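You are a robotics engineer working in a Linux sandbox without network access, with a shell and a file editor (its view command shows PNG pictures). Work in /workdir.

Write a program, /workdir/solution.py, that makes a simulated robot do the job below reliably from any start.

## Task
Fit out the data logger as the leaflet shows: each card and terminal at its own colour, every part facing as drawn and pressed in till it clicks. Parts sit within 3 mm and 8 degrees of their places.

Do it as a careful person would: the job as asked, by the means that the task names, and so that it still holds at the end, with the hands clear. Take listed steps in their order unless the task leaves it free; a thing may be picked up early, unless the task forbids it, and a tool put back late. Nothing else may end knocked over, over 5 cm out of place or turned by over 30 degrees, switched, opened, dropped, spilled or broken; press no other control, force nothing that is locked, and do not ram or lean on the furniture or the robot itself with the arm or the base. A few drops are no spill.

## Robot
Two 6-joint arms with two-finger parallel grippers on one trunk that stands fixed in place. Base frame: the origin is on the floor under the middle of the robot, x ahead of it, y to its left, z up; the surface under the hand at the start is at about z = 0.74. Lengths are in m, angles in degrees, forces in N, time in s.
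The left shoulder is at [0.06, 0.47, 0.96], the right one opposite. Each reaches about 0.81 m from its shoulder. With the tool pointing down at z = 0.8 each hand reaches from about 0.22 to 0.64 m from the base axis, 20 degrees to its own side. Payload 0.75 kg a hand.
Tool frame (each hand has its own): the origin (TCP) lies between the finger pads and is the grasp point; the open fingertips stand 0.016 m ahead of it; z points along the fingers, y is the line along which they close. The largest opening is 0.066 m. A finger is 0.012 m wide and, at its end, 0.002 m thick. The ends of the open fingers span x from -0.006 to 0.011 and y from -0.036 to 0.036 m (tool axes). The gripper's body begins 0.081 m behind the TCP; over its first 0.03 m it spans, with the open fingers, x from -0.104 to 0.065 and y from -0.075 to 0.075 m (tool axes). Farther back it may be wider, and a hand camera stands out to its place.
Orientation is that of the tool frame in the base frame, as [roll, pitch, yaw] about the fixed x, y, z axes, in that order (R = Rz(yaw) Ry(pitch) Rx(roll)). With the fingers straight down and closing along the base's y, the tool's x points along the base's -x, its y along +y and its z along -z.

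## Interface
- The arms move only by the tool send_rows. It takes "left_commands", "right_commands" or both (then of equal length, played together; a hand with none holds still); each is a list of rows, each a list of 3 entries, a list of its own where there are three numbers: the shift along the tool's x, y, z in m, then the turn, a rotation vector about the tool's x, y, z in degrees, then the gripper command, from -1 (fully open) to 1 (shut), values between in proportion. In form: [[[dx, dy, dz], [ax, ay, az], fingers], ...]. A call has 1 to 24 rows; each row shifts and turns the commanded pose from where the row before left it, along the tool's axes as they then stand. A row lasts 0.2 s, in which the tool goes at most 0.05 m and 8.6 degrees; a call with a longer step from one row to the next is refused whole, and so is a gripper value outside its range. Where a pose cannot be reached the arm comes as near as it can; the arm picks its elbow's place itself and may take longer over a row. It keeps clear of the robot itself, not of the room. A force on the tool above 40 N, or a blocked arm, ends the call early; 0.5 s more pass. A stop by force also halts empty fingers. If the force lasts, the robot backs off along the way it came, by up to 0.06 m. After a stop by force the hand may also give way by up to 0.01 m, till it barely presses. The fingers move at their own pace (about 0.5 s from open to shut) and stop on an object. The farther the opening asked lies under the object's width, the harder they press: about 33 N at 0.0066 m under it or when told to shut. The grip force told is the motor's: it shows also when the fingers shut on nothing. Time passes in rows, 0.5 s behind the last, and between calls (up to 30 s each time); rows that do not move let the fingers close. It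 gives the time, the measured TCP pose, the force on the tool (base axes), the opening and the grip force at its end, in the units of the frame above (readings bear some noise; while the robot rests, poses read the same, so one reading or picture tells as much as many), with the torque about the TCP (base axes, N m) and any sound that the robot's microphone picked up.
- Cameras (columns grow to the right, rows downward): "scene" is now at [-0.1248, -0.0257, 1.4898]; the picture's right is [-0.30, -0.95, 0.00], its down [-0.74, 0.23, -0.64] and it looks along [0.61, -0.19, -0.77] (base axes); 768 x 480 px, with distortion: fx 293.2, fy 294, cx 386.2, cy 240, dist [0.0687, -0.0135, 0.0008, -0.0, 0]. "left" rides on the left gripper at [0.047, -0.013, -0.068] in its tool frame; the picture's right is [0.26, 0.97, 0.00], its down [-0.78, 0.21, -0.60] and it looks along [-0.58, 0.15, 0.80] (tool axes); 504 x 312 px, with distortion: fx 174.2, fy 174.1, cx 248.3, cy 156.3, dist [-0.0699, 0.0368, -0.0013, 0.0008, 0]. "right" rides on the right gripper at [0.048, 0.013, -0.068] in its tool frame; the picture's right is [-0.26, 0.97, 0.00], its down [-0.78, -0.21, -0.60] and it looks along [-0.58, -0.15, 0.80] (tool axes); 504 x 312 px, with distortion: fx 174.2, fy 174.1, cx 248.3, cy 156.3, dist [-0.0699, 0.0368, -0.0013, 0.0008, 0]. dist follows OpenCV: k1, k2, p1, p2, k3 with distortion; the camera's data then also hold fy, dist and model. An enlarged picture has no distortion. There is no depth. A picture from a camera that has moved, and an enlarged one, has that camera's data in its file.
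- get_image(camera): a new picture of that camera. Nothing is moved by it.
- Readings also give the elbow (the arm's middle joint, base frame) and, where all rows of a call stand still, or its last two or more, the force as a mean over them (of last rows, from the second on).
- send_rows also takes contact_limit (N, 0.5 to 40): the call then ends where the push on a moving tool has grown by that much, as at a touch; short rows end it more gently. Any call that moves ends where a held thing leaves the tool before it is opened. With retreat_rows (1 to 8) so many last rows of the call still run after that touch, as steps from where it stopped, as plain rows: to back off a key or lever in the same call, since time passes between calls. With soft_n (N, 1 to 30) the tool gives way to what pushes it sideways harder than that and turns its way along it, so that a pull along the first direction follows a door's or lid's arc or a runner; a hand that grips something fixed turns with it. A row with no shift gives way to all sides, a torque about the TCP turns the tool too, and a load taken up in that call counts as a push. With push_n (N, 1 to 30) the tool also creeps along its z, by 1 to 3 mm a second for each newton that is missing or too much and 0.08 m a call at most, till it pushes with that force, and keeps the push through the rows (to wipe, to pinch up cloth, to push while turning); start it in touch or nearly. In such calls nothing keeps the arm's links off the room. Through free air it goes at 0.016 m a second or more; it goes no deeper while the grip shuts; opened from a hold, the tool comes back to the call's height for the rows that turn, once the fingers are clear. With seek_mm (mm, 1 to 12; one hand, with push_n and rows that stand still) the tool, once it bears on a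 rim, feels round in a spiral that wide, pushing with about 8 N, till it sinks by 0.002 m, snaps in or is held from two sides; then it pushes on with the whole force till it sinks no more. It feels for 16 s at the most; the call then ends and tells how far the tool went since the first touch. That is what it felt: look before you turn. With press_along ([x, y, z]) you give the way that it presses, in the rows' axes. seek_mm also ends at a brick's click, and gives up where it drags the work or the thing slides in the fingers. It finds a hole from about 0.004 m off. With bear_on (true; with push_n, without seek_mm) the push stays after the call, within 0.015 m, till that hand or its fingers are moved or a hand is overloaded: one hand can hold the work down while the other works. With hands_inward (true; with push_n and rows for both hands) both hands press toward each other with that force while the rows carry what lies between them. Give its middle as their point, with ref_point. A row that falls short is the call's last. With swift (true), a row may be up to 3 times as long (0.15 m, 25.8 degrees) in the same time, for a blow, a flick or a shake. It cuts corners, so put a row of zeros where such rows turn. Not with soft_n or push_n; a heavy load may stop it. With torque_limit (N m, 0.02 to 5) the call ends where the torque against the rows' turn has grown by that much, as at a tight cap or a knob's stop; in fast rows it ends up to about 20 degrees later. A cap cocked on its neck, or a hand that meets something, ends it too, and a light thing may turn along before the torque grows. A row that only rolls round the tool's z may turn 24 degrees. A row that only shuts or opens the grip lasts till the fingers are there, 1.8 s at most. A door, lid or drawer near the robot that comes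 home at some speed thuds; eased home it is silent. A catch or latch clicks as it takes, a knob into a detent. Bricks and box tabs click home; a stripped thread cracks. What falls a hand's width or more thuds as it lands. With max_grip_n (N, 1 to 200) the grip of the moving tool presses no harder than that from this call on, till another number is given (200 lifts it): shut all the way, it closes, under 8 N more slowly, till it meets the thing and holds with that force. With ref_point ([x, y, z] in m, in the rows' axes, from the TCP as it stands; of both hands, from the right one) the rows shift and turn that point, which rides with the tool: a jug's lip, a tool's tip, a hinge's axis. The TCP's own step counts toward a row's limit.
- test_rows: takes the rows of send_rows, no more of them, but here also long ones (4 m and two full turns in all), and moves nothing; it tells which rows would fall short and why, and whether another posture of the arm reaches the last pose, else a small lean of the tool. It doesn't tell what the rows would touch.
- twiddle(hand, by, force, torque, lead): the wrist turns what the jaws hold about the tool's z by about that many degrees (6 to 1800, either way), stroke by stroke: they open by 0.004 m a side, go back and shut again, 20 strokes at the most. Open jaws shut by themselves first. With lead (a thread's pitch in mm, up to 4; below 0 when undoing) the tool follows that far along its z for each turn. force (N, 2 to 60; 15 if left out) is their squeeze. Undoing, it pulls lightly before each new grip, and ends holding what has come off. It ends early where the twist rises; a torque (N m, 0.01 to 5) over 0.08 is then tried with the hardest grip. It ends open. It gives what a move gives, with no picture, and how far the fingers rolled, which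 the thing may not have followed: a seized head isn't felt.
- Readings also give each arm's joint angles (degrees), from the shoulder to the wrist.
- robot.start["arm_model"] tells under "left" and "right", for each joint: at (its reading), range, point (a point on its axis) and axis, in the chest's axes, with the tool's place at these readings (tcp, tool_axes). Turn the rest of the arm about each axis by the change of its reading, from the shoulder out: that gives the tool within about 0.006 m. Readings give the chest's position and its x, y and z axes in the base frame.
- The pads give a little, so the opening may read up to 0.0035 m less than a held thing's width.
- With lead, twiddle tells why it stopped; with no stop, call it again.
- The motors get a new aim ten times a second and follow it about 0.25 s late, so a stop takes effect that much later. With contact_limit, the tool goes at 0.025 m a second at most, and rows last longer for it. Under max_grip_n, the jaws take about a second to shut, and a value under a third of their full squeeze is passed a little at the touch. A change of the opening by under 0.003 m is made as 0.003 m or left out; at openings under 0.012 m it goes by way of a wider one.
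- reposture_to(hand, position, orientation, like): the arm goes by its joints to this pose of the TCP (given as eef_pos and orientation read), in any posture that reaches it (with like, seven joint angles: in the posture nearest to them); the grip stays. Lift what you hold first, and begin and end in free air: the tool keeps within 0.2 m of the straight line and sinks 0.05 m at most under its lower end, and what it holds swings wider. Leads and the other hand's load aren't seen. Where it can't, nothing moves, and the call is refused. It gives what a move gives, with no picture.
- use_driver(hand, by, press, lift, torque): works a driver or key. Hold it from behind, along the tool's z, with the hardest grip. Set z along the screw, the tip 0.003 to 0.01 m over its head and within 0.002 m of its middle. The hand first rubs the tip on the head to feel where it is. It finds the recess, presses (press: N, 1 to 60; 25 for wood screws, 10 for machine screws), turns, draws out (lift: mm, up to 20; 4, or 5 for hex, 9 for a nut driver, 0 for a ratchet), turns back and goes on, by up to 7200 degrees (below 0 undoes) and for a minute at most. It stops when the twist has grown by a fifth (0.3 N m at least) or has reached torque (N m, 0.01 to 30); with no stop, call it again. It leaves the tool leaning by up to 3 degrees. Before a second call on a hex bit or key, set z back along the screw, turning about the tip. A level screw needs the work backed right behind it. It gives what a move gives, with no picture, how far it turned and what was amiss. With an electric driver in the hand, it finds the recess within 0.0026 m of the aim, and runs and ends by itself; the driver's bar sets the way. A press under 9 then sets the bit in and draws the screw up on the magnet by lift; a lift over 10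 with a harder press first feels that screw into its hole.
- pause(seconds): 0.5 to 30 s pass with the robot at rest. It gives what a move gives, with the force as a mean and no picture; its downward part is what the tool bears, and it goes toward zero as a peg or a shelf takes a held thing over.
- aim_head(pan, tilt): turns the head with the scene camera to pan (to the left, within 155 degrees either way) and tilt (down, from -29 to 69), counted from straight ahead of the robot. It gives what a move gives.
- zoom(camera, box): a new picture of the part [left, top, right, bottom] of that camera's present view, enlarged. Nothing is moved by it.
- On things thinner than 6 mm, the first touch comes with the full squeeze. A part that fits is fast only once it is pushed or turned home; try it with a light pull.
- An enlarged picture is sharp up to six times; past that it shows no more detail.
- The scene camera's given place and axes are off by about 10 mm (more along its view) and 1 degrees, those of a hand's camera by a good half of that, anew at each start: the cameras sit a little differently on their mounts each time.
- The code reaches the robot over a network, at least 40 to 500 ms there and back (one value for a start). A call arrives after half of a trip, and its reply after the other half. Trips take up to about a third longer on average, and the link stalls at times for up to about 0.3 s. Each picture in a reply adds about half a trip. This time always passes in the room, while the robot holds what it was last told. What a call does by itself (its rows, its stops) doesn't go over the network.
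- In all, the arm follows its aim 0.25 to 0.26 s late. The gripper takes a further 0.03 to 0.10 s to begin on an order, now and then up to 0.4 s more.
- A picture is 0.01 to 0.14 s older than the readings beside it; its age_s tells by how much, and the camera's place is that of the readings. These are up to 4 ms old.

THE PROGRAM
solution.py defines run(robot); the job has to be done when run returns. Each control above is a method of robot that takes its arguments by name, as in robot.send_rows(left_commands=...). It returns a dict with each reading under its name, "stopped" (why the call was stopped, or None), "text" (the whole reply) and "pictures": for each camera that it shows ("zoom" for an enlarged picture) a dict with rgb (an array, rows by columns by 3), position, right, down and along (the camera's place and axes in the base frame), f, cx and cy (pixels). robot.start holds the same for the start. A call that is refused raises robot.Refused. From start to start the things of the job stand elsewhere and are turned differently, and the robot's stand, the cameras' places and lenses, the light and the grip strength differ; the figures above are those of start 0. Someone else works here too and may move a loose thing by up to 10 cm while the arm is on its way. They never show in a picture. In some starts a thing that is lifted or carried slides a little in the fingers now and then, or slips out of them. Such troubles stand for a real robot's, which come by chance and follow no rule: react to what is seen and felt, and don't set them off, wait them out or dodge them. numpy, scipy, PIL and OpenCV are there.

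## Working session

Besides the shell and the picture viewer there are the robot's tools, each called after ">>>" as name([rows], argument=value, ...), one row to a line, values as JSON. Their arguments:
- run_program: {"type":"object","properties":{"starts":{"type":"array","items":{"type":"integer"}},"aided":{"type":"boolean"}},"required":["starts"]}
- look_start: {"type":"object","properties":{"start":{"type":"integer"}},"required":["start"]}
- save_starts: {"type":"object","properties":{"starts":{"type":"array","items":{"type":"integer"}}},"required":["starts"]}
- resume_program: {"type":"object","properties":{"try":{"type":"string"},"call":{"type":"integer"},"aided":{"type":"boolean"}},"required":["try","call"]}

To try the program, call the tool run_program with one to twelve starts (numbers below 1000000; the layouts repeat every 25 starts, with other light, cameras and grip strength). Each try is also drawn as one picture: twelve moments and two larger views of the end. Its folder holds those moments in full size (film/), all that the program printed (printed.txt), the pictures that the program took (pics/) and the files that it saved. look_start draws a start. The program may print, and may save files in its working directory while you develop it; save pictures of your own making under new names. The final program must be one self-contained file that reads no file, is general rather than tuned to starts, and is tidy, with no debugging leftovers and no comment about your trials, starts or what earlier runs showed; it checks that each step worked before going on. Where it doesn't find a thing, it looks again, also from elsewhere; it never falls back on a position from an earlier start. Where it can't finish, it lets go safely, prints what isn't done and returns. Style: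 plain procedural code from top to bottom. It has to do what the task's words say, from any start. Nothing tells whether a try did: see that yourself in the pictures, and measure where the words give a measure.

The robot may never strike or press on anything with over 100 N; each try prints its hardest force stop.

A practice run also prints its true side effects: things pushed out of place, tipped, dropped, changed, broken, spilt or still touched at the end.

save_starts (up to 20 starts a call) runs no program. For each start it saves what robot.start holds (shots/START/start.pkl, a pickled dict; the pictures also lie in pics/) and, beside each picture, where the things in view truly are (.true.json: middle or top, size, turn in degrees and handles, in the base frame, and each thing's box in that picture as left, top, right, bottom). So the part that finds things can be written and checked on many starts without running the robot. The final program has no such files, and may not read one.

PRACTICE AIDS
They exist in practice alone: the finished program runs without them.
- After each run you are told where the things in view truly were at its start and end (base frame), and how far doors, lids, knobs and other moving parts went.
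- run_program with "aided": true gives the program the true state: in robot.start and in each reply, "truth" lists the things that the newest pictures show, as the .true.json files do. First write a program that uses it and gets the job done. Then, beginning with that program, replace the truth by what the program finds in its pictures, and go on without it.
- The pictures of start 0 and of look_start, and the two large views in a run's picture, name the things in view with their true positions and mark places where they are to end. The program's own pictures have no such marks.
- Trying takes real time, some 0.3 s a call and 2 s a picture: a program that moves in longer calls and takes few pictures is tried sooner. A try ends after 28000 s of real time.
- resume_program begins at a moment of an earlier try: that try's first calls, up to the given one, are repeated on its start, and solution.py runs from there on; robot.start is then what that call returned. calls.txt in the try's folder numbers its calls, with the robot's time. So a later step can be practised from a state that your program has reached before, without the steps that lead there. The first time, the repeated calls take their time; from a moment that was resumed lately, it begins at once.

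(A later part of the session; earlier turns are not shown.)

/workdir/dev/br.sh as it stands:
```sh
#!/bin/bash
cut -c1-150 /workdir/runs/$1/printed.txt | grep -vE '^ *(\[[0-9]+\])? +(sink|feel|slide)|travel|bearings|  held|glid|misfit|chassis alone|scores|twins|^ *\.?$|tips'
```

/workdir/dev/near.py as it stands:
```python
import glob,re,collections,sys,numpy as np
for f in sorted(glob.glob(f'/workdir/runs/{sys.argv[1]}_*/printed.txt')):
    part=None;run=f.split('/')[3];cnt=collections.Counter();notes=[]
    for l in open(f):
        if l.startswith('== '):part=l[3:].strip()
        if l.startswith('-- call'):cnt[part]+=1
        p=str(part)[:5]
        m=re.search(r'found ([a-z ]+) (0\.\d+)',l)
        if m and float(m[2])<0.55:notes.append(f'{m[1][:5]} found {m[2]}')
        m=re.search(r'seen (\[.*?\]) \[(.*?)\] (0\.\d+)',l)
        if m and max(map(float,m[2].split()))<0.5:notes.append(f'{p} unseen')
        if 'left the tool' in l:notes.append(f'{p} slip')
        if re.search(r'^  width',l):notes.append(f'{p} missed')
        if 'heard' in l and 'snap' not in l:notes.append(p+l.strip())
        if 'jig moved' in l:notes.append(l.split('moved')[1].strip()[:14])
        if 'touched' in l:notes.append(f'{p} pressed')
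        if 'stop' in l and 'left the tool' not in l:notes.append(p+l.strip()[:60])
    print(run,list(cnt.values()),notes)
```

>>> run_program(starts=[90,91,92,93,94,96,97,98,99,125,195,205])

```text
start 90: the program ran to its end; ended at 1432 s after 1107 calls; force stops 0; side effects: none; picture: runs/058_start90/film.png
truly, at the start (base frame, m): power card middle [0.543, 0.187, 0.785], turned -90.0 degrees; processor card middle [0.543, 0.267, 0.785], turned -90.0 degrees; input card middle [0.543, 0.147, 0.785], turned -90.0 degrees; memory card middle [0.543, 0.227, 0.785], turned -90.0 degrees; card retainer middle [0.583, -0.233, 0.753], turned -35.0 degrees; radio module middle [0.553, -0.122, 0.76], turned -109.0 degrees; two way terminal middle [0.397, -0.227, 0.747], turned -32.0 degrees; three way terminal middle [0.354, -0.033, 0.746], turned 132.0 degrees; four way terminal middle [0.478, -0.274, 0.754], turned 8.0 degrees; logger chassis middle [0.543, 0.005, 0.793], turned -90.0 degrees; logger assembly jig middle [0.535, 0.005, 0.755], turned -90.0 degrees; red work t-shirt middle [0.527, -0.462, 0.784], its own corners (two of the hem, then the upper outer ends) [[0.433, -0.47, 0.743], [0.537, -0.444, 0.742], [0.446, -0.587, 0.752], [0.459, -0.403, 0.741]], the middle of its top edge [0.636, -0.494, 0.744], 12% lying open
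truly, at the end (base frame, m): power card middle [0.564, 0.066, 0.807], turned -90.0 degrees; processor card middle [0.564, 0.038, 0.807], turned -90.0 degrees; input card middle [0.564, 0.011, 0.807], turned -90.0 degrees; memory card middle [0.565, -0.017, 0.808], turned -90.0 degrees; card retainer middle [0.589, 0.025, 0.836], turned 90.0 degrees; radio module middle [0.572, -0.071, 0.795], turned -90.0 degrees; two way terminal middle [0.495, 0.067, 0.782], turned -90.0 degrees; three way terminal middle [0.495, 0.023, 0.782], turned -90.0 degrees; four way terminal middle [0.494, -0.029, 0.782], turned -90.0 degrees; red work t-shirt middle [0.527, -0.462, 0.784], its own corners (two of the hem, then the upper outer ends) [[0.433, -0.47, 0.743], [0.537, -0.444, 0.742], [0.446, -0.587, 0.752], [0.459, -0.403, 0.741]], the middle of its top edge [0.636, -0.494, 0.744], 12% lying open
                                                                                                                                                                                                                                                                                                                                                                                                                                                                                                                                                                                                                                                                                                                                                                                                                                                                                                                                                                                                                                                                                                                                                                                                                                                                                                                                                                                                                                                                                                                                                      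                                                                                                                                                                                                                                                                                                                                                                                                                                                                                                                                                                                                                                                                                                                                                                                                                                                                                                                                                                                                .
cpu 145 pictures 182 calls 1107 not done []

start 91: the program ran to its end; ended at 1413 s after 1017 calls; force stops 0; side effects: none; picture: runs/058_start91/film.png
truly, at the start (base frame, m): power card middle [0.543, 0.187, 0.785], turned -90.0 degrees; processor card middle [0.543, 0.267, 0.785], turned -90.0 degrees; input card middle [0.543, 0.147, 0.785], turned -90.0 degrees; memory card middle [0.543, 0.227, 0.785], turned -90.0 degrees; card retainer middle [0.598, -0.219, 0.753], turned 170.0 degrees; radio module middle [0.643, -0.09, 0.76], turned 172.0 degrees; two way terminal middle [0.398, -0.13, 0.746], turned 34.0 degrees; three way terminal middle [0.356, -0.028, 0.746], turned -76.0 degrees; four way terminal middle [0.272, -0.182, 0.746], turned 123.0 degrees; logger chassis middle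 [0.543, 0.005, 0.793], turned -90.0 degrees; logger assembly jig middle [0.535, 0.005, 0.755], turned -90.0 degrees; red work t-shirt middle [0.527, -0.462, 0.784], its own corners (two of the hem, then the upper outer ends) [[0.433, -0.47, 0.743], [0.537, -0.444, 0.742], [0.446, -0.587, 0.752], [0.459, -0.403, 0.741]], the middle of its top edge [0.636, -0.494, 0.744], 12% lying open
truly, at the end (base frame, m): power card middle [0.564, 0.066, 0.807], turned -90.0 degrees; processor card middle [0.564, 0.038, 0.807], turned -90.0 degrees; input card middle [0.564, 0.01, 0.807], turned -90.0 degrees; memory card middle [0.564, -0.018, 0.807], turned -90.0 degrees; card retainer middle [0.588, 0.024, 0.836], turned -90.0 degrees; radio module middle [0.572, -0.072, 0.795], turned -90.0 degrees; two way terminal middle [0.494, 0.066, 0.782], turned -91.0 degrees; three way terminal middle [0.494, 0.022, 0.782], turned -90.0 degrees; four way terminal middle [0.494, -0.03, 0.782], turned -90.0 degrees; red work t-shirt middle [0.527, -0.462, 0.784], its own corners (two of the hem, then the upper outer ends) [[0.433, -0.47, 0.743], [0.537, -0.444, 0.742], [0.446, -0.587, 0.752], [0.459, -0.403, 0.741]], the middle of its top edge [0.636, -0.494, 0.744], 12% lying open
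                                                                                                                                                                                                                                                                                                                                                                                                                                                                                                                                                                                                                                                                                                                                                                                                                                                                                                                                                                                                                                                                                                                                                                                                                                                                                                                                                                                                                                                                                                                                                                                                                                                                                                                                                                                                                                                                                                                                                                                                                                                                                                                                                                                                                                                                                                                                                                                                                                                                                                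                                                      .
cpu 153 pictures 165 calls 1017 not done []

start 92: the program ran to its end; ended at 1354 s after 963 calls; force stops 0; side effects: none; picture: runs/058_start92/film.png
truly, at the start (base frame, m): power card middle [0.543, 0.187, 0.785], turned -90.0 degrees; processor card middle [0.543, 0.267, 0.785], turned -90.0 degrees; input card middle [0.543, 0.147, 0.785], turned -90.0 degrees; memory card middle [0.543, 0.227, 0.785], turned -90.0 degrees; card retainer middle [0.538, -0.301, 0.752], turned 150.0 degrees; radio module middle [0.585, -0.21, 0.76], turned 139.0 degrees; two way terminal middle [0.315, -0.09, 0.746], turned 26.0 degrees; three way terminal middle [0.376, -0.047, 0.746], turned -109.0 degrees; four way terminal middle [0.43, -0.236, 0.754], turned -13.0 degrees; logger chassis middle [0.543, 0.005, 0.793], turned -90.0 degrees; logger assembly jig middle [0.535, 0.005, 0.755], turned -90.0 degrees; red work t-shirt middle [0.527, -0.462, 0.784], its own corners (two of the hem, then the upper outer ends) [[0.434, -0.47, 0.743], [0.537, -0.444, 0.742], [0.446, -0.587, 0.752], [0.459, -0.403, 0.741]], the middle of its top edge [0.636, -0.493, 0.744], 12% lying open
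truly, at the end (base frame, m): power card middle [0.564, 0.066, 0.807], turned -90.0 degrees; processor card middle [0.564, 0.038, 0.807], turned -90.0 degrees; input card middle [0.564, 0.01, 0.807], turned -90.0 degrees; memory card middle [0.564, -0.018, 0.807], turned -90.0 degrees; card retainer middle [0.588, 0.025, 0.836], turned -90.0 degrees; radio module middle [0.572, -0.071, 0.795], turned -90.0 degrees; two way terminal middle [0.494, 0.066, 0.782], turned -90.0 degrees; three way terminal middle [0.494, 0.022, 0.782], turned -90.0 degrees; four way terminal middle [0.494, -0.03, 0.782], turned -90.0 degrees; red work t-shirt middle [0.527, -0.462, 0.784], its own corners (two of the hem, then the upper outer ends) [[0.434, -0.47, 0.743], [0.537, -0.444, 0.742], [0.446, -0.587, 0.752], [0.459, -0.403, 0.741]], the middle of its top edge [0.636, -0.493, 0.744], 12% lying open
                                                                                                                                                                                                                                                                                                                                                                                                                                                                                                                                                                                                                                                                                                                                                                                                                                                                                                                                                                                                                                                                                                                                                                                                                                                                                                                                                                                                                                                                                                                                                       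                                                                                                                                                                                                                                                                                                                                                                                                                                                                                                                                                                                                                                                                                                                                                                                                                                                                                                                                                                                                .
cpu 139 pictures 161 calls 963 not done []

start 93: the program ran to its end; ended at 1687 s after 1109 calls; force stops 0; side effects: none; picture: runs/058_start93/film.png
truly, at the start (base frame, m): power card middle [0.543, 0.187, 0.785], turned -90.0 degrees; processor card middle [0.543, 0.267, 0.785], turned -90.0 degrees; input card middle [0.543, 0.147, 0.785], turned -90.0 degrees; memory card middle [0.543, 0.227, 0.785], turned -90.0 degrees; card retainer middle [0.597, -0.291, 0.753], turned 168.0 degrees; radio module middle [0.608, -0.151, 0.76], turned 42.0 degrees; two way terminal middle [0.454, -0.221, 0.754], turned -4.0 degrees; three way terminal middle [0.369, -0.151, 0.746], turned 92.0 degrees; four way terminal middle [0.432, -0.269, 0.754], turned 116.0 degrees; logger chassis middle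 [0.543, 0.005, 0.793], turned -90.0 degrees; logger assembly jig middle [0.535, 0.005, 0.755], turned -90.0 degrees
truly, at the end (base frame, m): power card middle [0.564, 0.066, 0.807], turned -90.0 degrees; processor card middle [0.564, 0.038, 0.807], turned -90.0 degrees; input card middle [0.564, 0.01, 0.807], turned -90.0 degrees; memory card middle [0.564, -0.018, 0.807], turned -90.0 degrees; card retainer middle [0.589, 0.024, 0.836], turned -90.0 degrees; radio module middle [0.573, -0.072, 0.795], turned -90.0 degrees; two way terminal middle [0.495, 0.066, 0.782], turned -90.0 degrees; three way terminal middle [0.495, 0.022, 0.782], turned -90.0 degrees; four way terminal middle [0.495, -0.03, 0.782], turned -90.0 degrees; red work t-shirt middle [0.527, -0.462, 0.784], its own corners (two of the hem, then the upper outer ends) [[0.433, -0.47, 0.743], [0.537, -0.444, 0.742], [0.446, -0.587, 0.752], [0.459, -0.403, 0.741]], the middle of its top edge [0.636, -0.494, 0.744], 12% lying open
                                                                                                                                                                                                                                                                                                                                                                                                                                                                                                                                                                                                                                                                                                                                                                                                                                                                                                                                                                                                                                                                                                                                                                                                                                                                                                                                                                                                                                  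                                                                                                                                                                                                                                                                                                                                                                                                                                                                                                                                                                                                                                                                                                                                                                                                                                                                                                                                                                                                                                                                                                                    .
cpu 155 pictures 201 calls 1109 not done []

start 94: the program ran to its end; ended at 1530 s after 1120 calls; force stops 0; side effects: none; picture: runs/058_start94/film.png
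truly, at the start (base frame, m): power card middle [0.543, 0.187, 0.785], turned -90.0 degrees; processor card middle [0.543, 0.267, 0.785], turned -90.0 degrees; input card middle [0.543, 0.147, 0.785], turned -90.0 degrees; memory card middle [0.543, 0.227, 0.785], turned -90.0 degrees; card retainer middle [0.555, -0.19, 0.753], turned 71.0 degrees; radio module middle [0.406, 0.13, 0.757], turned 180.0 degrees; two way terminal middle [0.502, -0.2, 0.754], turned 130.0 degrees; three way terminal middle [0.428, -0.168, 0.754], turned 41.0 degrees; four way terminal middle [0.425, -0.241, 0.754], turned -144.0 degrees; logger chassis middle [0.543, 0.005, 0.793], turned -90.0 degrees; logger assembly jig middle [0.535, 0.005, 0.755], turned -90.0 degrees; red work t-shirt middle [0.527, -0.462, 0.784], its own corners (two of the hem, then the upper outer ends) [[0.434, -0.47, 0.743], [0.537, -0.444, 0.742], [0.446, -0.587, 0.752], [0.459, -0.403, 0.741]], the middle of its top edge [0.636, -0.493, 0.744], 12% lying open
truly, at the end (base frame, m): power card middle [0.565, 0.066, 0.808], turned -90.0 degrees; processor card middle [0.565, 0.037, 0.807], turned -90.0 degrees; input card middle [0.565, 0.009, 0.807], turned -90.0 degrees; memory card middle [0.565, -0.019, 0.808], turned -90.0 degrees; card retainer middle [0.589, 0.024, 0.836], turned 90.0 degrees; radio module middle [0.573, -0.072, 0.795], turned -90.0 degrees; two way terminal middle [0.495, 0.066, 0.782], turned -90.0 degrees; three way terminal middle [0.495, 0.022, 0.782], turned -90.0 degrees; four way terminal middle [0.495, -0.03, 0.782], turned -90.0 degrees; red work t-shirt middle [0.527, -0.462, 0.784], its own corners (two of the hem, then the upper outer ends) [[0.434, -0.47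, 0.743], [0.537, -0.444, 0.742], [0.446, -0.587, 0.752], [0.459, -0.403, 0.741]], the middle of its top edge [0.636, -0.493, 0.744], 12% lying open
                                                                                                                                                                                                                                                                                                                                                                                                                                                                                                                                                                                                                                                                                                                                                                                                                                                                                                                                                                                                                                                                                                                                                                                                                                                                                                                                                                                                                                                                                                                                                                                                                                                                                                                                                                                                                                                                                                                                                                                                                                                                                                                                                                                                                                                                                                                                           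                                                                                                                                                                                                           .
cpu 161 pictures 186 calls 1120 not done []

start 96: the program ran to its end; ended at 1356 s after 1012 calls; force stops 0; side effects: none; picture: runs/058_start96/film.png
truly, at the start (base frame, m): power card middle [0.543, 0.187, 0.785], turned -90.0 degrees; processor card middle [0.543, 0.267, 0.785], turned -90.0 degrees; input card middle [0.543, 0.147, 0.785], turned -90.0 degrees; memory card middle [0.543, 0.227, 0.785], turned -90.0 degrees; card retainer middle [0.598, -0.186, 0.753], turned 77.0 degrees; radio module middle [0.628, -0.303, 0.758], turned -90.0 degrees; two way terminal middle [0.337, -0.168, 0.746], turned 172.0 degrees; three way terminal middle [0.418, -0.098, 0.754], turned -142.0 degrees; four way terminal middle [0.342, -0.258, 0.746], turned -122.0 degrees; logger chassis middle [0.543, 0.005, 0.793], turned -90.0 degrees; logger assembly jig middle [0.535, 0.005, 0.755], turned -90.0 degrees; red work t-shirt middle [0.527, -0.462, 0.784], its own corners (two of the hem, then the upper outer ends) [[0.434, -0.47, 0.743], [0.537, -0.444, 0.742], [0.446, -0.587, 0.752], [0.459, -0.403, 0.741]], the middle of its top edge [0.636, -0.493, 0.744], 12% lying open
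truly, at the end (base frame, m): power card middle [0.564, 0.066, 0.807], turned -90.0 degrees; processor card middle [0.564, 0.038, 0.807], turned -90.0 degrees; input card middle [0.564, 0.01, 0.807], turned -90.0 degrees; memory card middle [0.564, -0.018, 0.807], turned -90.0 degrees; card retainer middle [0.588, 0.025, 0.836], turned 90.0 degrees; radio module middle [0.572, -0.071, 0.795], turned -90.0 degrees; two way terminal middle [0.494, 0.066, 0.782], turned -90.0 degrees; three way terminal middle [0.494, 0.022, 0.782], turned -89.0 degrees; four way terminal middle [0.494, -0.03, 0.782], turned -90.0 degrees; red work t-shirt middle [0.527, -0.462, 0.784], its own corners (two of the hem, then the upper outer ends) [[0.434, -0.47, 0.743], [0.537, -0.444, 0.742], [0.446, -0.587, 0.752], [0.459, -0.403, 0.741]], the middle of its top edge [0.636, -0.493, 0.744], 12% lying open
                                                                                                                                                                                                                                                                                                                                                                                                                                                                                                                                                                                                                                                                                                                                                                                                                                                                                                                                                                                                                                                                                                                                                                                                                                                                                                                                                                                                                                                                                                                                                        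                                                                                                                                                                                                                                                                                                                                                                                                                                                                                                                                                                                                                                                                                                                                                                                                                                                                                                                                                                                              .
cpu 160 pictures 170 calls 1012 not done []

start 97: the program ran to its end; ended at 1477 s after 1025 calls; force stops 0; side effects: none; picture: runs/058_start97/film.png
truly, at the start (base frame, m): power card middle [0.543, 0.187, 0.785], turned -90.0 degrees; processor card middle [0.543, 0.267, 0.785], turned -90.0 degrees; input card middle [0.543, 0.147, 0.785], turned -90.0 degrees; memory card middle [0.543, 0.227, 0.785], turned -90.0 degrees; card retainer middle [0.557, -0.222, 0.753], turned -117.0 degrees; radio module middle [0.66, -0.1, 0.76], turned -75.0 degrees; two way terminal middle [0.451, -0.17, 0.754], turned -170.0 degrees; three way terminal middle [0.417, -0.126, 0.754], turned 35.0 degrees; four way terminal middle [0.422, -0.291, 0.754], turned -101.0 degrees; logger chassis middle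 [0.543, 0.005, 0.793], turned -90.0 degrees; logger assembly jig middle [0.535, 0.005, 0.755], turned -90.0 degrees; red work t-shirt middle [0.527, -0.462, 0.784], its own corners (two of the hem, then the upper outer ends) [[0.433, -0.47, 0.743], [0.537, -0.444, 0.742], [0.446, -0.587, 0.752], [0.459, -0.403, 0.741]], the middle of its top edge [0.636, -0.494, 0.744], 12% lying open
truly, at the end (base frame, m): power card middle [0.564, 0.066, 0.807], turned -90.0 degrees; processor card middle [0.565, 0.038, 0.808], turned -90.0 degrees; input card middle [0.564, 0.01, 0.807], turned -90.0 degrees; memory card middle [0.564, -0.018, 0.807], turned -90.0 degrees; card retainer middle [0.588, 0.024, 0.836], turned 90.0 degrees; radio module middle [0.572, -0.072, 0.795], turned -90.0 degrees; two way terminal middle [0.495, 0.066, 0.782], turned -90.0 degrees; three way terminal middle [0.494, 0.022, 0.782], turned -90.0 degrees; four way terminal middle [0.494, -0.03, 0.782], turned -90.0 degrees; red work t-shirt middle [0.527, -0.462, 0.784], its own corners (two of the hem, then the upper outer ends) [[0.433, -0.47, 0.743], [0.537, -0.444, 0.742], [0.446, -0.587, 0.752], [0.459, -0.403, 0.741]], the middle of its top edge [0.636, -0.494, 0.744], 12% lying open
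                                                                                                                                                                                                                                                                                                                                                                                                                                                                                                                                                                                                                                                                                                                                                                                                                                                                                                                                                                                                                                                                                                                                                                                                                                                                                                                                                                                                                                                                                                                                                                                                                                                                                                                                                                                                                                                                                                                                                                                                                                                                                                                                                                                                                                                                                                                                                                                                                                                                                                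                                                      .
cpu 173 pictures 172 calls 1025 not done []

start 98: the program ran to its end; ended at 1450 s after 1063 calls; force stops 0; side effects: none; picture: runs/058_start98/film.png
truly, at the start (base frame, m): power card middle [0.543, 0.187, 0.785], turned -90.0 degrees; processor card middle [0.543, 0.267, 0.785], turned -90.0 degrees; input card middle [0.543, 0.147, 0.785], turned -90.0 degrees; memory card middle [0.543, 0.227, 0.785], turned -90.0 degrees; card retainer middle [0.618, -0.268, 0.753], turned -65.0 degrees; radio module middle [0.446, 0.135, 0.76], turned 174.0 degrees; two way terminal middle [0.449, -0.212, 0.754], turned -57.0 degrees; three way terminal middle [0.416, -0.128, 0.754], turned -33.0 degrees; four way terminal middle [0.495, -0.274, 0.754], turned 16.0 degrees; logger chassis middle [0.543, 0.005, 0.793], turned -90.0 degrees; logger assembly jig middle [0.535, 0.005, 0.755], turned -90.0 degrees; red work t-shirt middle [0.527, -0.462, 0.784], its own corners (two of the hem, then the upper outer ends) [[0.433, -0.47, 0.743], [0.537, -0.444, 0.742], [0.446, -0.587, 0.752], [0.459, -0.403, 0.741]], the middle of its top edge [0.636, -0.494, 0.744], 12% lying open
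truly, at the end (base frame, m): power card middle [0.564, 0.066, 0.807], turned -90.0 degrees; processor card middle [0.564, 0.038, 0.807], turned -90.0 degrees; input card middle [0.564, 0.01, 0.807], turned -90.0 degrees; memory card middle [0.564, -0.018, 0.807], turned -90.0 degrees; card retainer middle [0.589, 0.024, 0.836], turned -90.0 degrees; radio module middle [0.573, -0.072, 0.795], turned -90.0 degrees; two way terminal middle [0.495, 0.066, 0.782], turned -90.0 degrees; three way terminal middle [0.495, 0.022, 0.782], turned -90.0 degrees; four way terminal middle [0.495, -0.03, 0.782], turned -90.0 degrees; red work t-shirt middle [0.527, -0.462, 0.784], its own corners (two of the hem, then the upper outer ends) [[0.433, -0.47, 0.743], [0.537, -0.444, 0.742], [0.446, -0.587, 0.752], [0.459, -0.403, 0.741]], the middle of its top edge [0.636, -0.494, 0.744], 12% lying open
                                                                                                                                                                                                                                                                                                                                                                                                                                                                                                                                                                                                                                                                                                                                                                                                                                                                                                                                                                                                                                                                                                                                                                                                                                                                                                                                                                                                                                                                                                                                                       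                                                                                                                                                                                                                                                                                                                                                                                                                                                                                                                                                                                                                                                                                                                                                                                                                                                                                                                                                                                               .
cpu 147 pictures 181 calls 1063 not done []

start 99: the program ran to its end; ended at 1363 s after 1049 calls; force stops 0; side effects: none; picture: runs/058_start99/film.png
truly, at the start (base frame, m): power card middle [0.543, 0.137, 0.785], turned -90.0 degrees; processor card middle [0.543, 0.217, 0.785], turned -90.0 degrees; input card middle [0.543, 0.097, 0.785], turned -90.0 degrees; memory card middle [0.543, 0.177, 0.785], turned -90.0 degrees; card retainer middle [0.638, -0.298, 0.753], turned -96.0 degrees; radio module middle [0.566, -0.27, 0.76], turned 164.0 degrees; two way terminal middle [0.417, -0.241, 0.754], turned 99.0 degrees; three way terminal middle [0.432, -0.159, 0.754], turned 173.0 degrees; four way terminal middle [0.448, -0.327, 0.754], turned -123.0 degrees; red work t-shirt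 middle [0.527, -0.512, 0.784], its own corners (two of the hem, then the upper outer ends) [[0.433, -0.52, 0.743], [0.537, -0.494, 0.742], [0.446, -0.637, 0.752], [0.459, -0.453, 0.741]], the middle of its top edge [0.636, -0.544, 0.744], 12% lying open; logger chassis middle [0.543, -0.045, 0.793], turned -90.0 degrees; logger assembly jig middle [0.535, -0.045, 0.755], turned -90.0 degrees
truly, at the end (base frame, m): power card middle [0.564, 0.017, 0.807], turned -90.0 degrees; processor card middle [0.564, -0.011, 0.807], turned -90.0 degrees; input card middle [0.564, -0.039, 0.807], turned -90.0 degrees; memory card middle [0.564, -0.067, 0.807], turned -90.0 degrees; card retainer middle [0.588, -0.025, 0.836], turned -90.0 degrees; radio module middle [0.572, -0.121, 0.795], turned -90.0 degrees; two way terminal middle [0.494, 0.017, 0.782], turned -90.0 degrees; three way terminal middle [0.494, -0.027, 0.782], turned -90.0 degrees; four way terminal middle [0.494, -0.079, 0.782], turned -90.0 degrees; red work t-shirt middle [0.527, -0.512, 0.784], its own corners (two of the hem, then the upper outer ends) [[0.433, -0.52, 0.743], [0.537, -0.494, 0.742], [0.446, -0.637, 0.752], [0.459, -0.453, 0.741]], the middle of its top edge [0.636, -0.544, 0.744], 12% lying open
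                                                                                                                                                                                                                                                                                                                                                                                                                                                                                                                                                                                                                                                                                                                                                                                                                                                                                                                                                                                                                                                                                                                                                                                                                                                                                                                                                                                                                                                                                                                                                                                                                                                                                                                                                                                                                                                                                                                                                                                                                                                                                                                                                                                                                                                                                                                                                                                                                                                                                                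                                                      .
cpu 147 pictures 178 calls 1049 not done []

start 125: the program ran to its end; ended at 1673 s after 1170 calls; force stops 0; side effects: none; picture: runs/058_start125/film.png
truly, at the start (base frame, m): power card middle [0.543, 0.137, 0.785], turned -90.0 degrees; processor card middle [0.543, 0.217, 0.785], turned -90.0 degrees; input card middle [0.543, 0.097, 0.785], turned -90.0 degrees; memory card middle [0.543, 0.177, 0.785], turned -90.0 degrees; card retainer middle [0.563, -0.31, 0.753], turned -121.0 degrees; radio module middle [0.524, -0.189, 0.76], turned 52.0 degrees; two way terminal middle [0.266, -0.13, 0.746], turned -87.0 degrees; three way terminal middle [0.428, -0.148, 0.754], turned 142.0 degrees; four way terminal middle [0.443, -0.279, 0.754], turned 50.0 degrees; logger chassis middle [0.543, -0.045, 0.793], turned -90.0 degrees; logger assembly jig middle [0.535, -0.045, 0.755], turned -90.0 degrees
truly, at the end (base frame, m): power card middle [0.564, 0.017, 0.807], turned -90.0 degrees; processor card middle [0.564, -0.011, 0.807], turned -90.0 degrees; input card middle [0.565, -0.039, 0.808], turned -90.0 degrees; memory card middle [0.565, -0.067, 0.807], turned -90.0 degrees; card retainer middle [0.589, -0.025, 0.836], turned -90.0 degrees; radio module middle [0.573, -0.121, 0.795], turned -90.0 degrees; two way terminal middle [0.495, 0.017, 0.782], turned -89.0 degrees; three way terminal middle [0.495, -0.027, 0.782], turned -90.0 degrees; four way terminal middle [0.495, -0.079, 0.782], turned -90.0 degrees; red work t-shirt middle [0.527, -0.512, 0.784], its own corners (two of the hem, then the upper outer ends) [[0.433, -0.52, 0.743], [0.537,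 -0.494, 0.742], [0.446, -0.637, 0.752], [0.459, -0.453, 0.741]], the middle of its top edge [0.636, -0.544, 0.744], 12% lying open
                                                                                                                                                                                                                                                                                                                                                                                                                                                                                                                                                                                                                                                                                                                                                                                                                                                                                                                                                                                                                                                                                                                                                                                                                                                                                                                                                                                                                                                                                                                                                                                                                                                                                                                                                                                                                                                                                                                                                                                                                                                                                                                                                                                                                                                                                                                                                            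                                                                                                                                                                                          .
cpu 158 pictures 204 calls 1170 not done []

start 195: the program ran to its end; ended at 1542 s after 1031 calls; force stops 0; side effects: none; picture: runs/058_start195/film.png
truly, at the start (base frame, m): power card middle [0.543, 0.187, 0.785], turned -90.0 degrees; processor card middle [0.543, 0.267, 0.785], turned -90.0 degrees; input card middle [0.543, 0.147, 0.785], turned -90.0 degrees; memory card middle [0.543, 0.227, 0.785], turned -90.0 degrees; card retainer middle [0.657, -0.15, 0.752], turned 100.0 degrees; radio module middle [0.544, -0.279, 0.76], turned -42.0 degrees; two way terminal middle [0.307, -0.077, 0.746], turned -13.0 degrees; three way terminal middle [0.364, -0.116, 0.746], turned 131.0 degrees; four way terminal middle [0.416, -0.245, 0.754], turned 23.0 degrees; logger chassis middle [0.543, 0.005, 0.793], turned -90.0 degrees; logger assembly jig middle [0.535, 0.005, 0.755], turned -90.0 degrees
truly, at the end (base frame, m): power card middle [0.564, 0.066, 0.807], turned -90.0 degrees; processor card middle [0.564, 0.038, 0.807], turned -90.0 degrees; input card middle [0.564, 0.01, 0.808], turned -90.0 degrees; memory card middle [0.564, -0.018, 0.807], turned -90.0 degrees; card retainer middle [0.588, 0.024, 0.836], turned 90.0 degrees; radio module middle [0.572, -0.072, 0.795], turned -89.0 degrees; two way terminal middle [0.494, 0.066, 0.782], turned -90.0 degrees; three way terminal middle [0.494, 0.022, 0.782], turned -90.0 degrees; four way terminal middle [0.494, -0.03, 0.782], turned -91.0 degrees; red work t-shirt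 middle [0.527, -0.462, 0.784], its own corners (two of the hem, then the upper outer ends) [[0.433, -0.47, 0.743], [0.537, -0.444, 0.742], [0.446, -0.587, 0.752], [0.459, -0.403, 0.741]], the middle of its top edge [0.636, -0.494, 0.744], 12% lying open
                                                                                                                                                                                                                                                                                                                                                                                                                                                                                                                                                                                                                                                                                                                                                                                                                                                                                                                                                                                                                                                                                                                                                                                                                                                                                                                                                                                                                                                                                                                                                                                                                                                                                                                                                                                                                                                                                                                                                                                                                                                                                                                                                                                                                                 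                                                                                                                                                                                                                                                                                                                     .
cpu 172 pictures 174 calls 1031 not done []

start 205: the program ran to its end; ended at 1662 s after 1323 calls; force stops 0; side effects: none; picture: runs/058_start205/film.png
truly, at the start (base frame, m): power card middle [0.543, 0.137, 0.785], turned -90.0 degrees; processor card middle [0.543, 0.217, 0.785], turned -90.0 degrees; input card middle [0.543, 0.097, 0.785], turned -90.0 degrees; memory card middle [0.543, 0.177, 0.785], turned -90.0 degrees; card retainer middle [0.666, -0.269, 0.75], turned 100.0 degrees; radio module middle [0.52, -0.282, 0.76], turned 178.0 degrees; two way terminal middle [0.398, -0.217, 0.747], turned -39.0 degrees; three way terminal middle [0.436, -0.146, 0.754], turned 179.0 degrees; four way terminal middle [0.34, -0.211, 0.746], turned 88.0 degrees; logger chassis middle [0.543, -0.045, 0.793], turned -90.0 degrees; logger assembly jig middle [0.535, -0.045, 0.755], turned -90.0 degrees; red work t-shirt middle [0.527, -0.512, 0.784], its own corners (two of the hem, then the upper outer ends) [[0.434, -0.52, 0.743], [0.537, -0.494, 0.742], [0.446, -0.637, 0.752], [0.459, -0.453, 0.741]], the middle of its top edge [0.636, -0.543, 0.744], 12% lying open
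truly, at the end (base frame, m): power card middle [0.564, 0.017, 0.807], turned -90.0 degrees; processor card middle [0.564, -0.011, 0.807], turned -90.0 degrees; input card middle [0.564, -0.039, 0.808], turned -90.0 degrees; memory card middle [0.564, -0.067, 0.807], turned -90.0 degrees; card retainer middle [0.588, -0.025, 0.836], turned -90.0 degrees; radio module middle [0.572, -0.121, 0.795], turned -90.0 degrees; two way terminal middle [0.494, 0.017, 0.782], turned -90.0 degrees; three way terminal middle [0.494, -0.027, 0.782], turned -90.0 degrees; four way terminal middle [0.494, -0.079, 0.782], turned -90.0 degrees; red work t-shirt middle [0.527, -0.512, 0.784], its own corners (two of the hem, then the upper outer ends) [[0.434, -0.52, 0.743], [0.537, -0.494, 0.742], [0.446, -0.637, 0.752], [0.459, -0.453, 0.741]], the middle of its top edge [0.636, -0.543, 0.744], 12% lying open
                                                                                                                                                                                                                                                                                                                                                                                                                                                                                                                                                                                                                                                                                                                                                                                                                                                                                                                                                                                                                                                                                                                                                                                                                                                                                                                                                                                                                                                                                                                                                 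                                                                                                                                                                                                                                                                                                                                                                                                                                                                                                                                                                                                                                                                                                                                                                                                                                                                                                                                                                                                     .
cpu 245 pictures 227 calls 1323 not done []
```

```bash
cd /workdir; python3 dev/near.py 058; dev/br.sh 058_start205 | awk '/== card retainer/{c=1} /== radio/{c=0} c' | grep -v "swing\|hidden\| tow \| arc " | cut -c1-130
```

```text
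058_start125 [2, 1, 1, 1, 2, 2, 3, 3, 2] ['radio unseen']
058_start195 [1, 1, 1, 1, 3, 1, 2, 3, 2] ['card  found 0.46']
058_start205 [2, 2, 1, 1, 6, 2, 2, 2, 2] ['card  slip', 'card  unseen', 'card  pressed']
058_start90 [1, 1, 1, 1, 3, 2, 2, 2, 3] ['card  pressed']
058_start91 [1, 1, 1, 1, 2, 1, 2, 2, 2] ['radio found 0.53']
058_start92 [1, 1, 1, 1, 1, 2, 2, 2, 2] []
058_start93 [1, 1, 1, 1, 2, 1, 2, 4, 2] ['three unseen', '[ 1.1 -1.1  0.']
058_start94 [1, 1, 1, 1, 2, 1, 4, 2, 2] ['two w unseen', '[ 1.4 -1.5  0.']
058_start96 [1, 1, 1, 1, 2, 2, 3, 2, 2] ['two w slip']
058_start97 [1, 1, 1, 1, 2, 1, 2, 2, 2] []
058_start98 [1, 1, 1, 1, 3, 2, 3, 2, 3] ['card  pressed', 'two w unseen']
058_start99 [2, 2, 1, 1, 2, 2, 2, 2, 2] []
== card retainer
-- call 528 cpu 88
  found card retainer 0.69 [ 663.3 -288.8  749.8] [ -21.    2. -170.] False inf
  drag? cost inf
  drag 0.9 [ 672. -235.  758.] [-109.  -16.    0.] [ 0.5   0.   -0.87]
 [199]  seen [-3.7  0.8 -3.6  0.1 -2.8 -0.1] [0.78] 0.75
-- call 575 cpu 91
  found card retainer 0.75 [ 554.8 -300.4  753.8] [   0.   -1. -176.] False inf
  drag? cost 0.1
  plan card retainer 11.9 0.1 (0, 0) [320.   0. 740.]
 [225]  seen [-3.7 -0.6 -1.6  0.4  3.4  0.7] [0.8] 0.79
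  at grip [ 0.   0.7 -0.8] [-0.   0.1  0.1]
  gripped 13.1 of 14
  stop right [ 1.3  0.4 -1.2] [ 0.  -2.9 -0.8  0.1  1.1 -0.1] stopped in row 8 (right hand): the held thing left the tool; the com
-- call 606 cpu 120
  found card retainer 0.75 [ 554.5 -298.6  753.8] [   0.   -1. -176.] False inf
  drag? cost 0.1
  plan card retainer 11.9 0.1 (0, 0) [320.   0. 740.]
 [243]  seen [-2.6 -1.7  0.6  0.3 -0.5  0.7] [0.82] 0.73
  at grip [-2.  -1.4 -2. ] [-1.1  2.6 -0.2]
  gripped 13.1 of 14
  down [1.1 2.8] [-0.8 -1.5  9.6]
-- call 651 cpu 147
  found card retainer 0.82 [324.   -1.4 746.1] [ 1.  0. 30.] False inf
  drag? cost 0.0
  plan card retainer 6.8 2.3 (0, 0) home
 [253]  seen [20.2 10.8  7.9 -3.7  6.9 -2.5] [0.31] 0.26
-- call 660 cpu 149
  found card retainer 0.81 [362.3  88.2 745.5] [  -0.    0. -162.] False inf
  drag? cost 0.0
  plan card retainer 6.7 2.2 (0, 0) home
 [276]  seen [ 1.7  5.1 -1.1  0.  -3.  -0.4] [0.61] 0.65
  at grip [-0.4  0.7  0.3] [-0.4  0.6  0.7]
  gripped 13.1 of 14
  sunk to [0.3 0.3] [-4.4 -3.   3.2]
  slid -1.2 of -8.3 effort 22.5 [ 7.4  2.5 25.3] [0.4 0.2]
-- call 733 cpu 180
  found card retainer 0.76 [589.2 -42.7 836.7] [  0.   1. 179.] True inf
  touched right [1.6 1.2 1.9] [ 0.45  0.45 -0.77]
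  heard snap
  slid -1.3 of -8.9 effort 4.3 [3.8 1.6 8.7] [0.2 0.1]
```

```bash
cd /workdir/src && ls -la && cat build.sh && ./build.sh final; wc /workdir/solution.py; grep -n '#D' /workdir/solution.py | head; awk 'length>120' /workdir/solution.py | head; grep -n 'open(\|print(\|import ' /workdir/solution.py
```

```text
total 164
drwxr-xr-x  2 agent agent  4096 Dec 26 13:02 .
drwxr-xr-x 10 agent agent  4096 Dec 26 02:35 ..
-rw-r--r--  1 agent agent  5663 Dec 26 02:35 a_shapes.py
-rw-r--r--  1 agent agent  8379 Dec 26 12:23 b_things.py
-rwxr-xr-x  1 agent agent   625 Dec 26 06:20 build.sh
-rw-r--r--  1 agent agent  9814 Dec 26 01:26 c_vision.py
-rw-r--r--  1 agent agent 16070 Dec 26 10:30 d_arms.py
-rw-r--r--  1 agent agent  3419 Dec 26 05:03 dbg.py
-rw-r--r--  1 agent agent 10468 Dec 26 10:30 e_see.py
-rw-r--r--  1 agent agent 12585 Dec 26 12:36 e_seek.py
-rw-r--r--  1 agent agent 18178 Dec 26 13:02 f_plan.py
-rw-r--r--  1 agent agent 17618 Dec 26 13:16 g_job.py
-rw-r--r--  1 agent agent   756 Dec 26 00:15 t0.py
-rw-r--r--  1 agent agent  3460 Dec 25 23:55 t1.py
-rw-r--r--  1 agent agent  3114 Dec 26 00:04 t2.py
-rw-r--r--  1 agent agent  2015 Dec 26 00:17 t3.py
-rw-r--r--  1 agent agent  3594 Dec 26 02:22 t4.py
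-rw-r--r--  1 agent agent  2368 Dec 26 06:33 x1.py
-rw-r--r--  1 agent agent   105 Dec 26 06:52 x2.py
-rw-r--r--  1 agent agent   768 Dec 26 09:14 x3.py
#!/bin/bash
# build.sh: dev build;  build.sh final: tidy build;  build.sh resume RUNDIR CALL [extra file]
cd /workdir/src
cat [a-f]_*.py > ../dev/lib.py
if [ "$1" = final ]; then cat [a-g]_*.py | grep -v '#D$' > ../solution.py
elif [ "$1" = resume ]; then cat [a-g]_*.py $4 dbg.py > ../solution.py
python3 -c "
import pickle,base64
print()
print('RESUME =',repr(($3,base64.b64encode(pickle.load(open('/workdir/runs/$2/log.pkl','rb'))['MARKS'][$3]).decode())))" >> ../solution.py
else cat [a-g]_*.py $1 dbg.py > ../solution.py; fi
python3 -c "import ast;ast.parse(open('/workdir/solution.py').read())"
python3 ../dev/undef.py
unused globals ['make_card', 'make_terminal']
 1902 13037 94101 /workdir/solution.py
7:from itertools import product
9:import cv2
10:import numpy as np
11:from numpy.linalg import inv, norm
12:from scipy.spatial import cKDTree
13:from scipy.spatial.transform import Rotation
1892:        print('The robot refused a call:', refusal)
1902:    print('Not done: ' + ', '.join(left) if left else 'All parts have clicked into their places.')
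```

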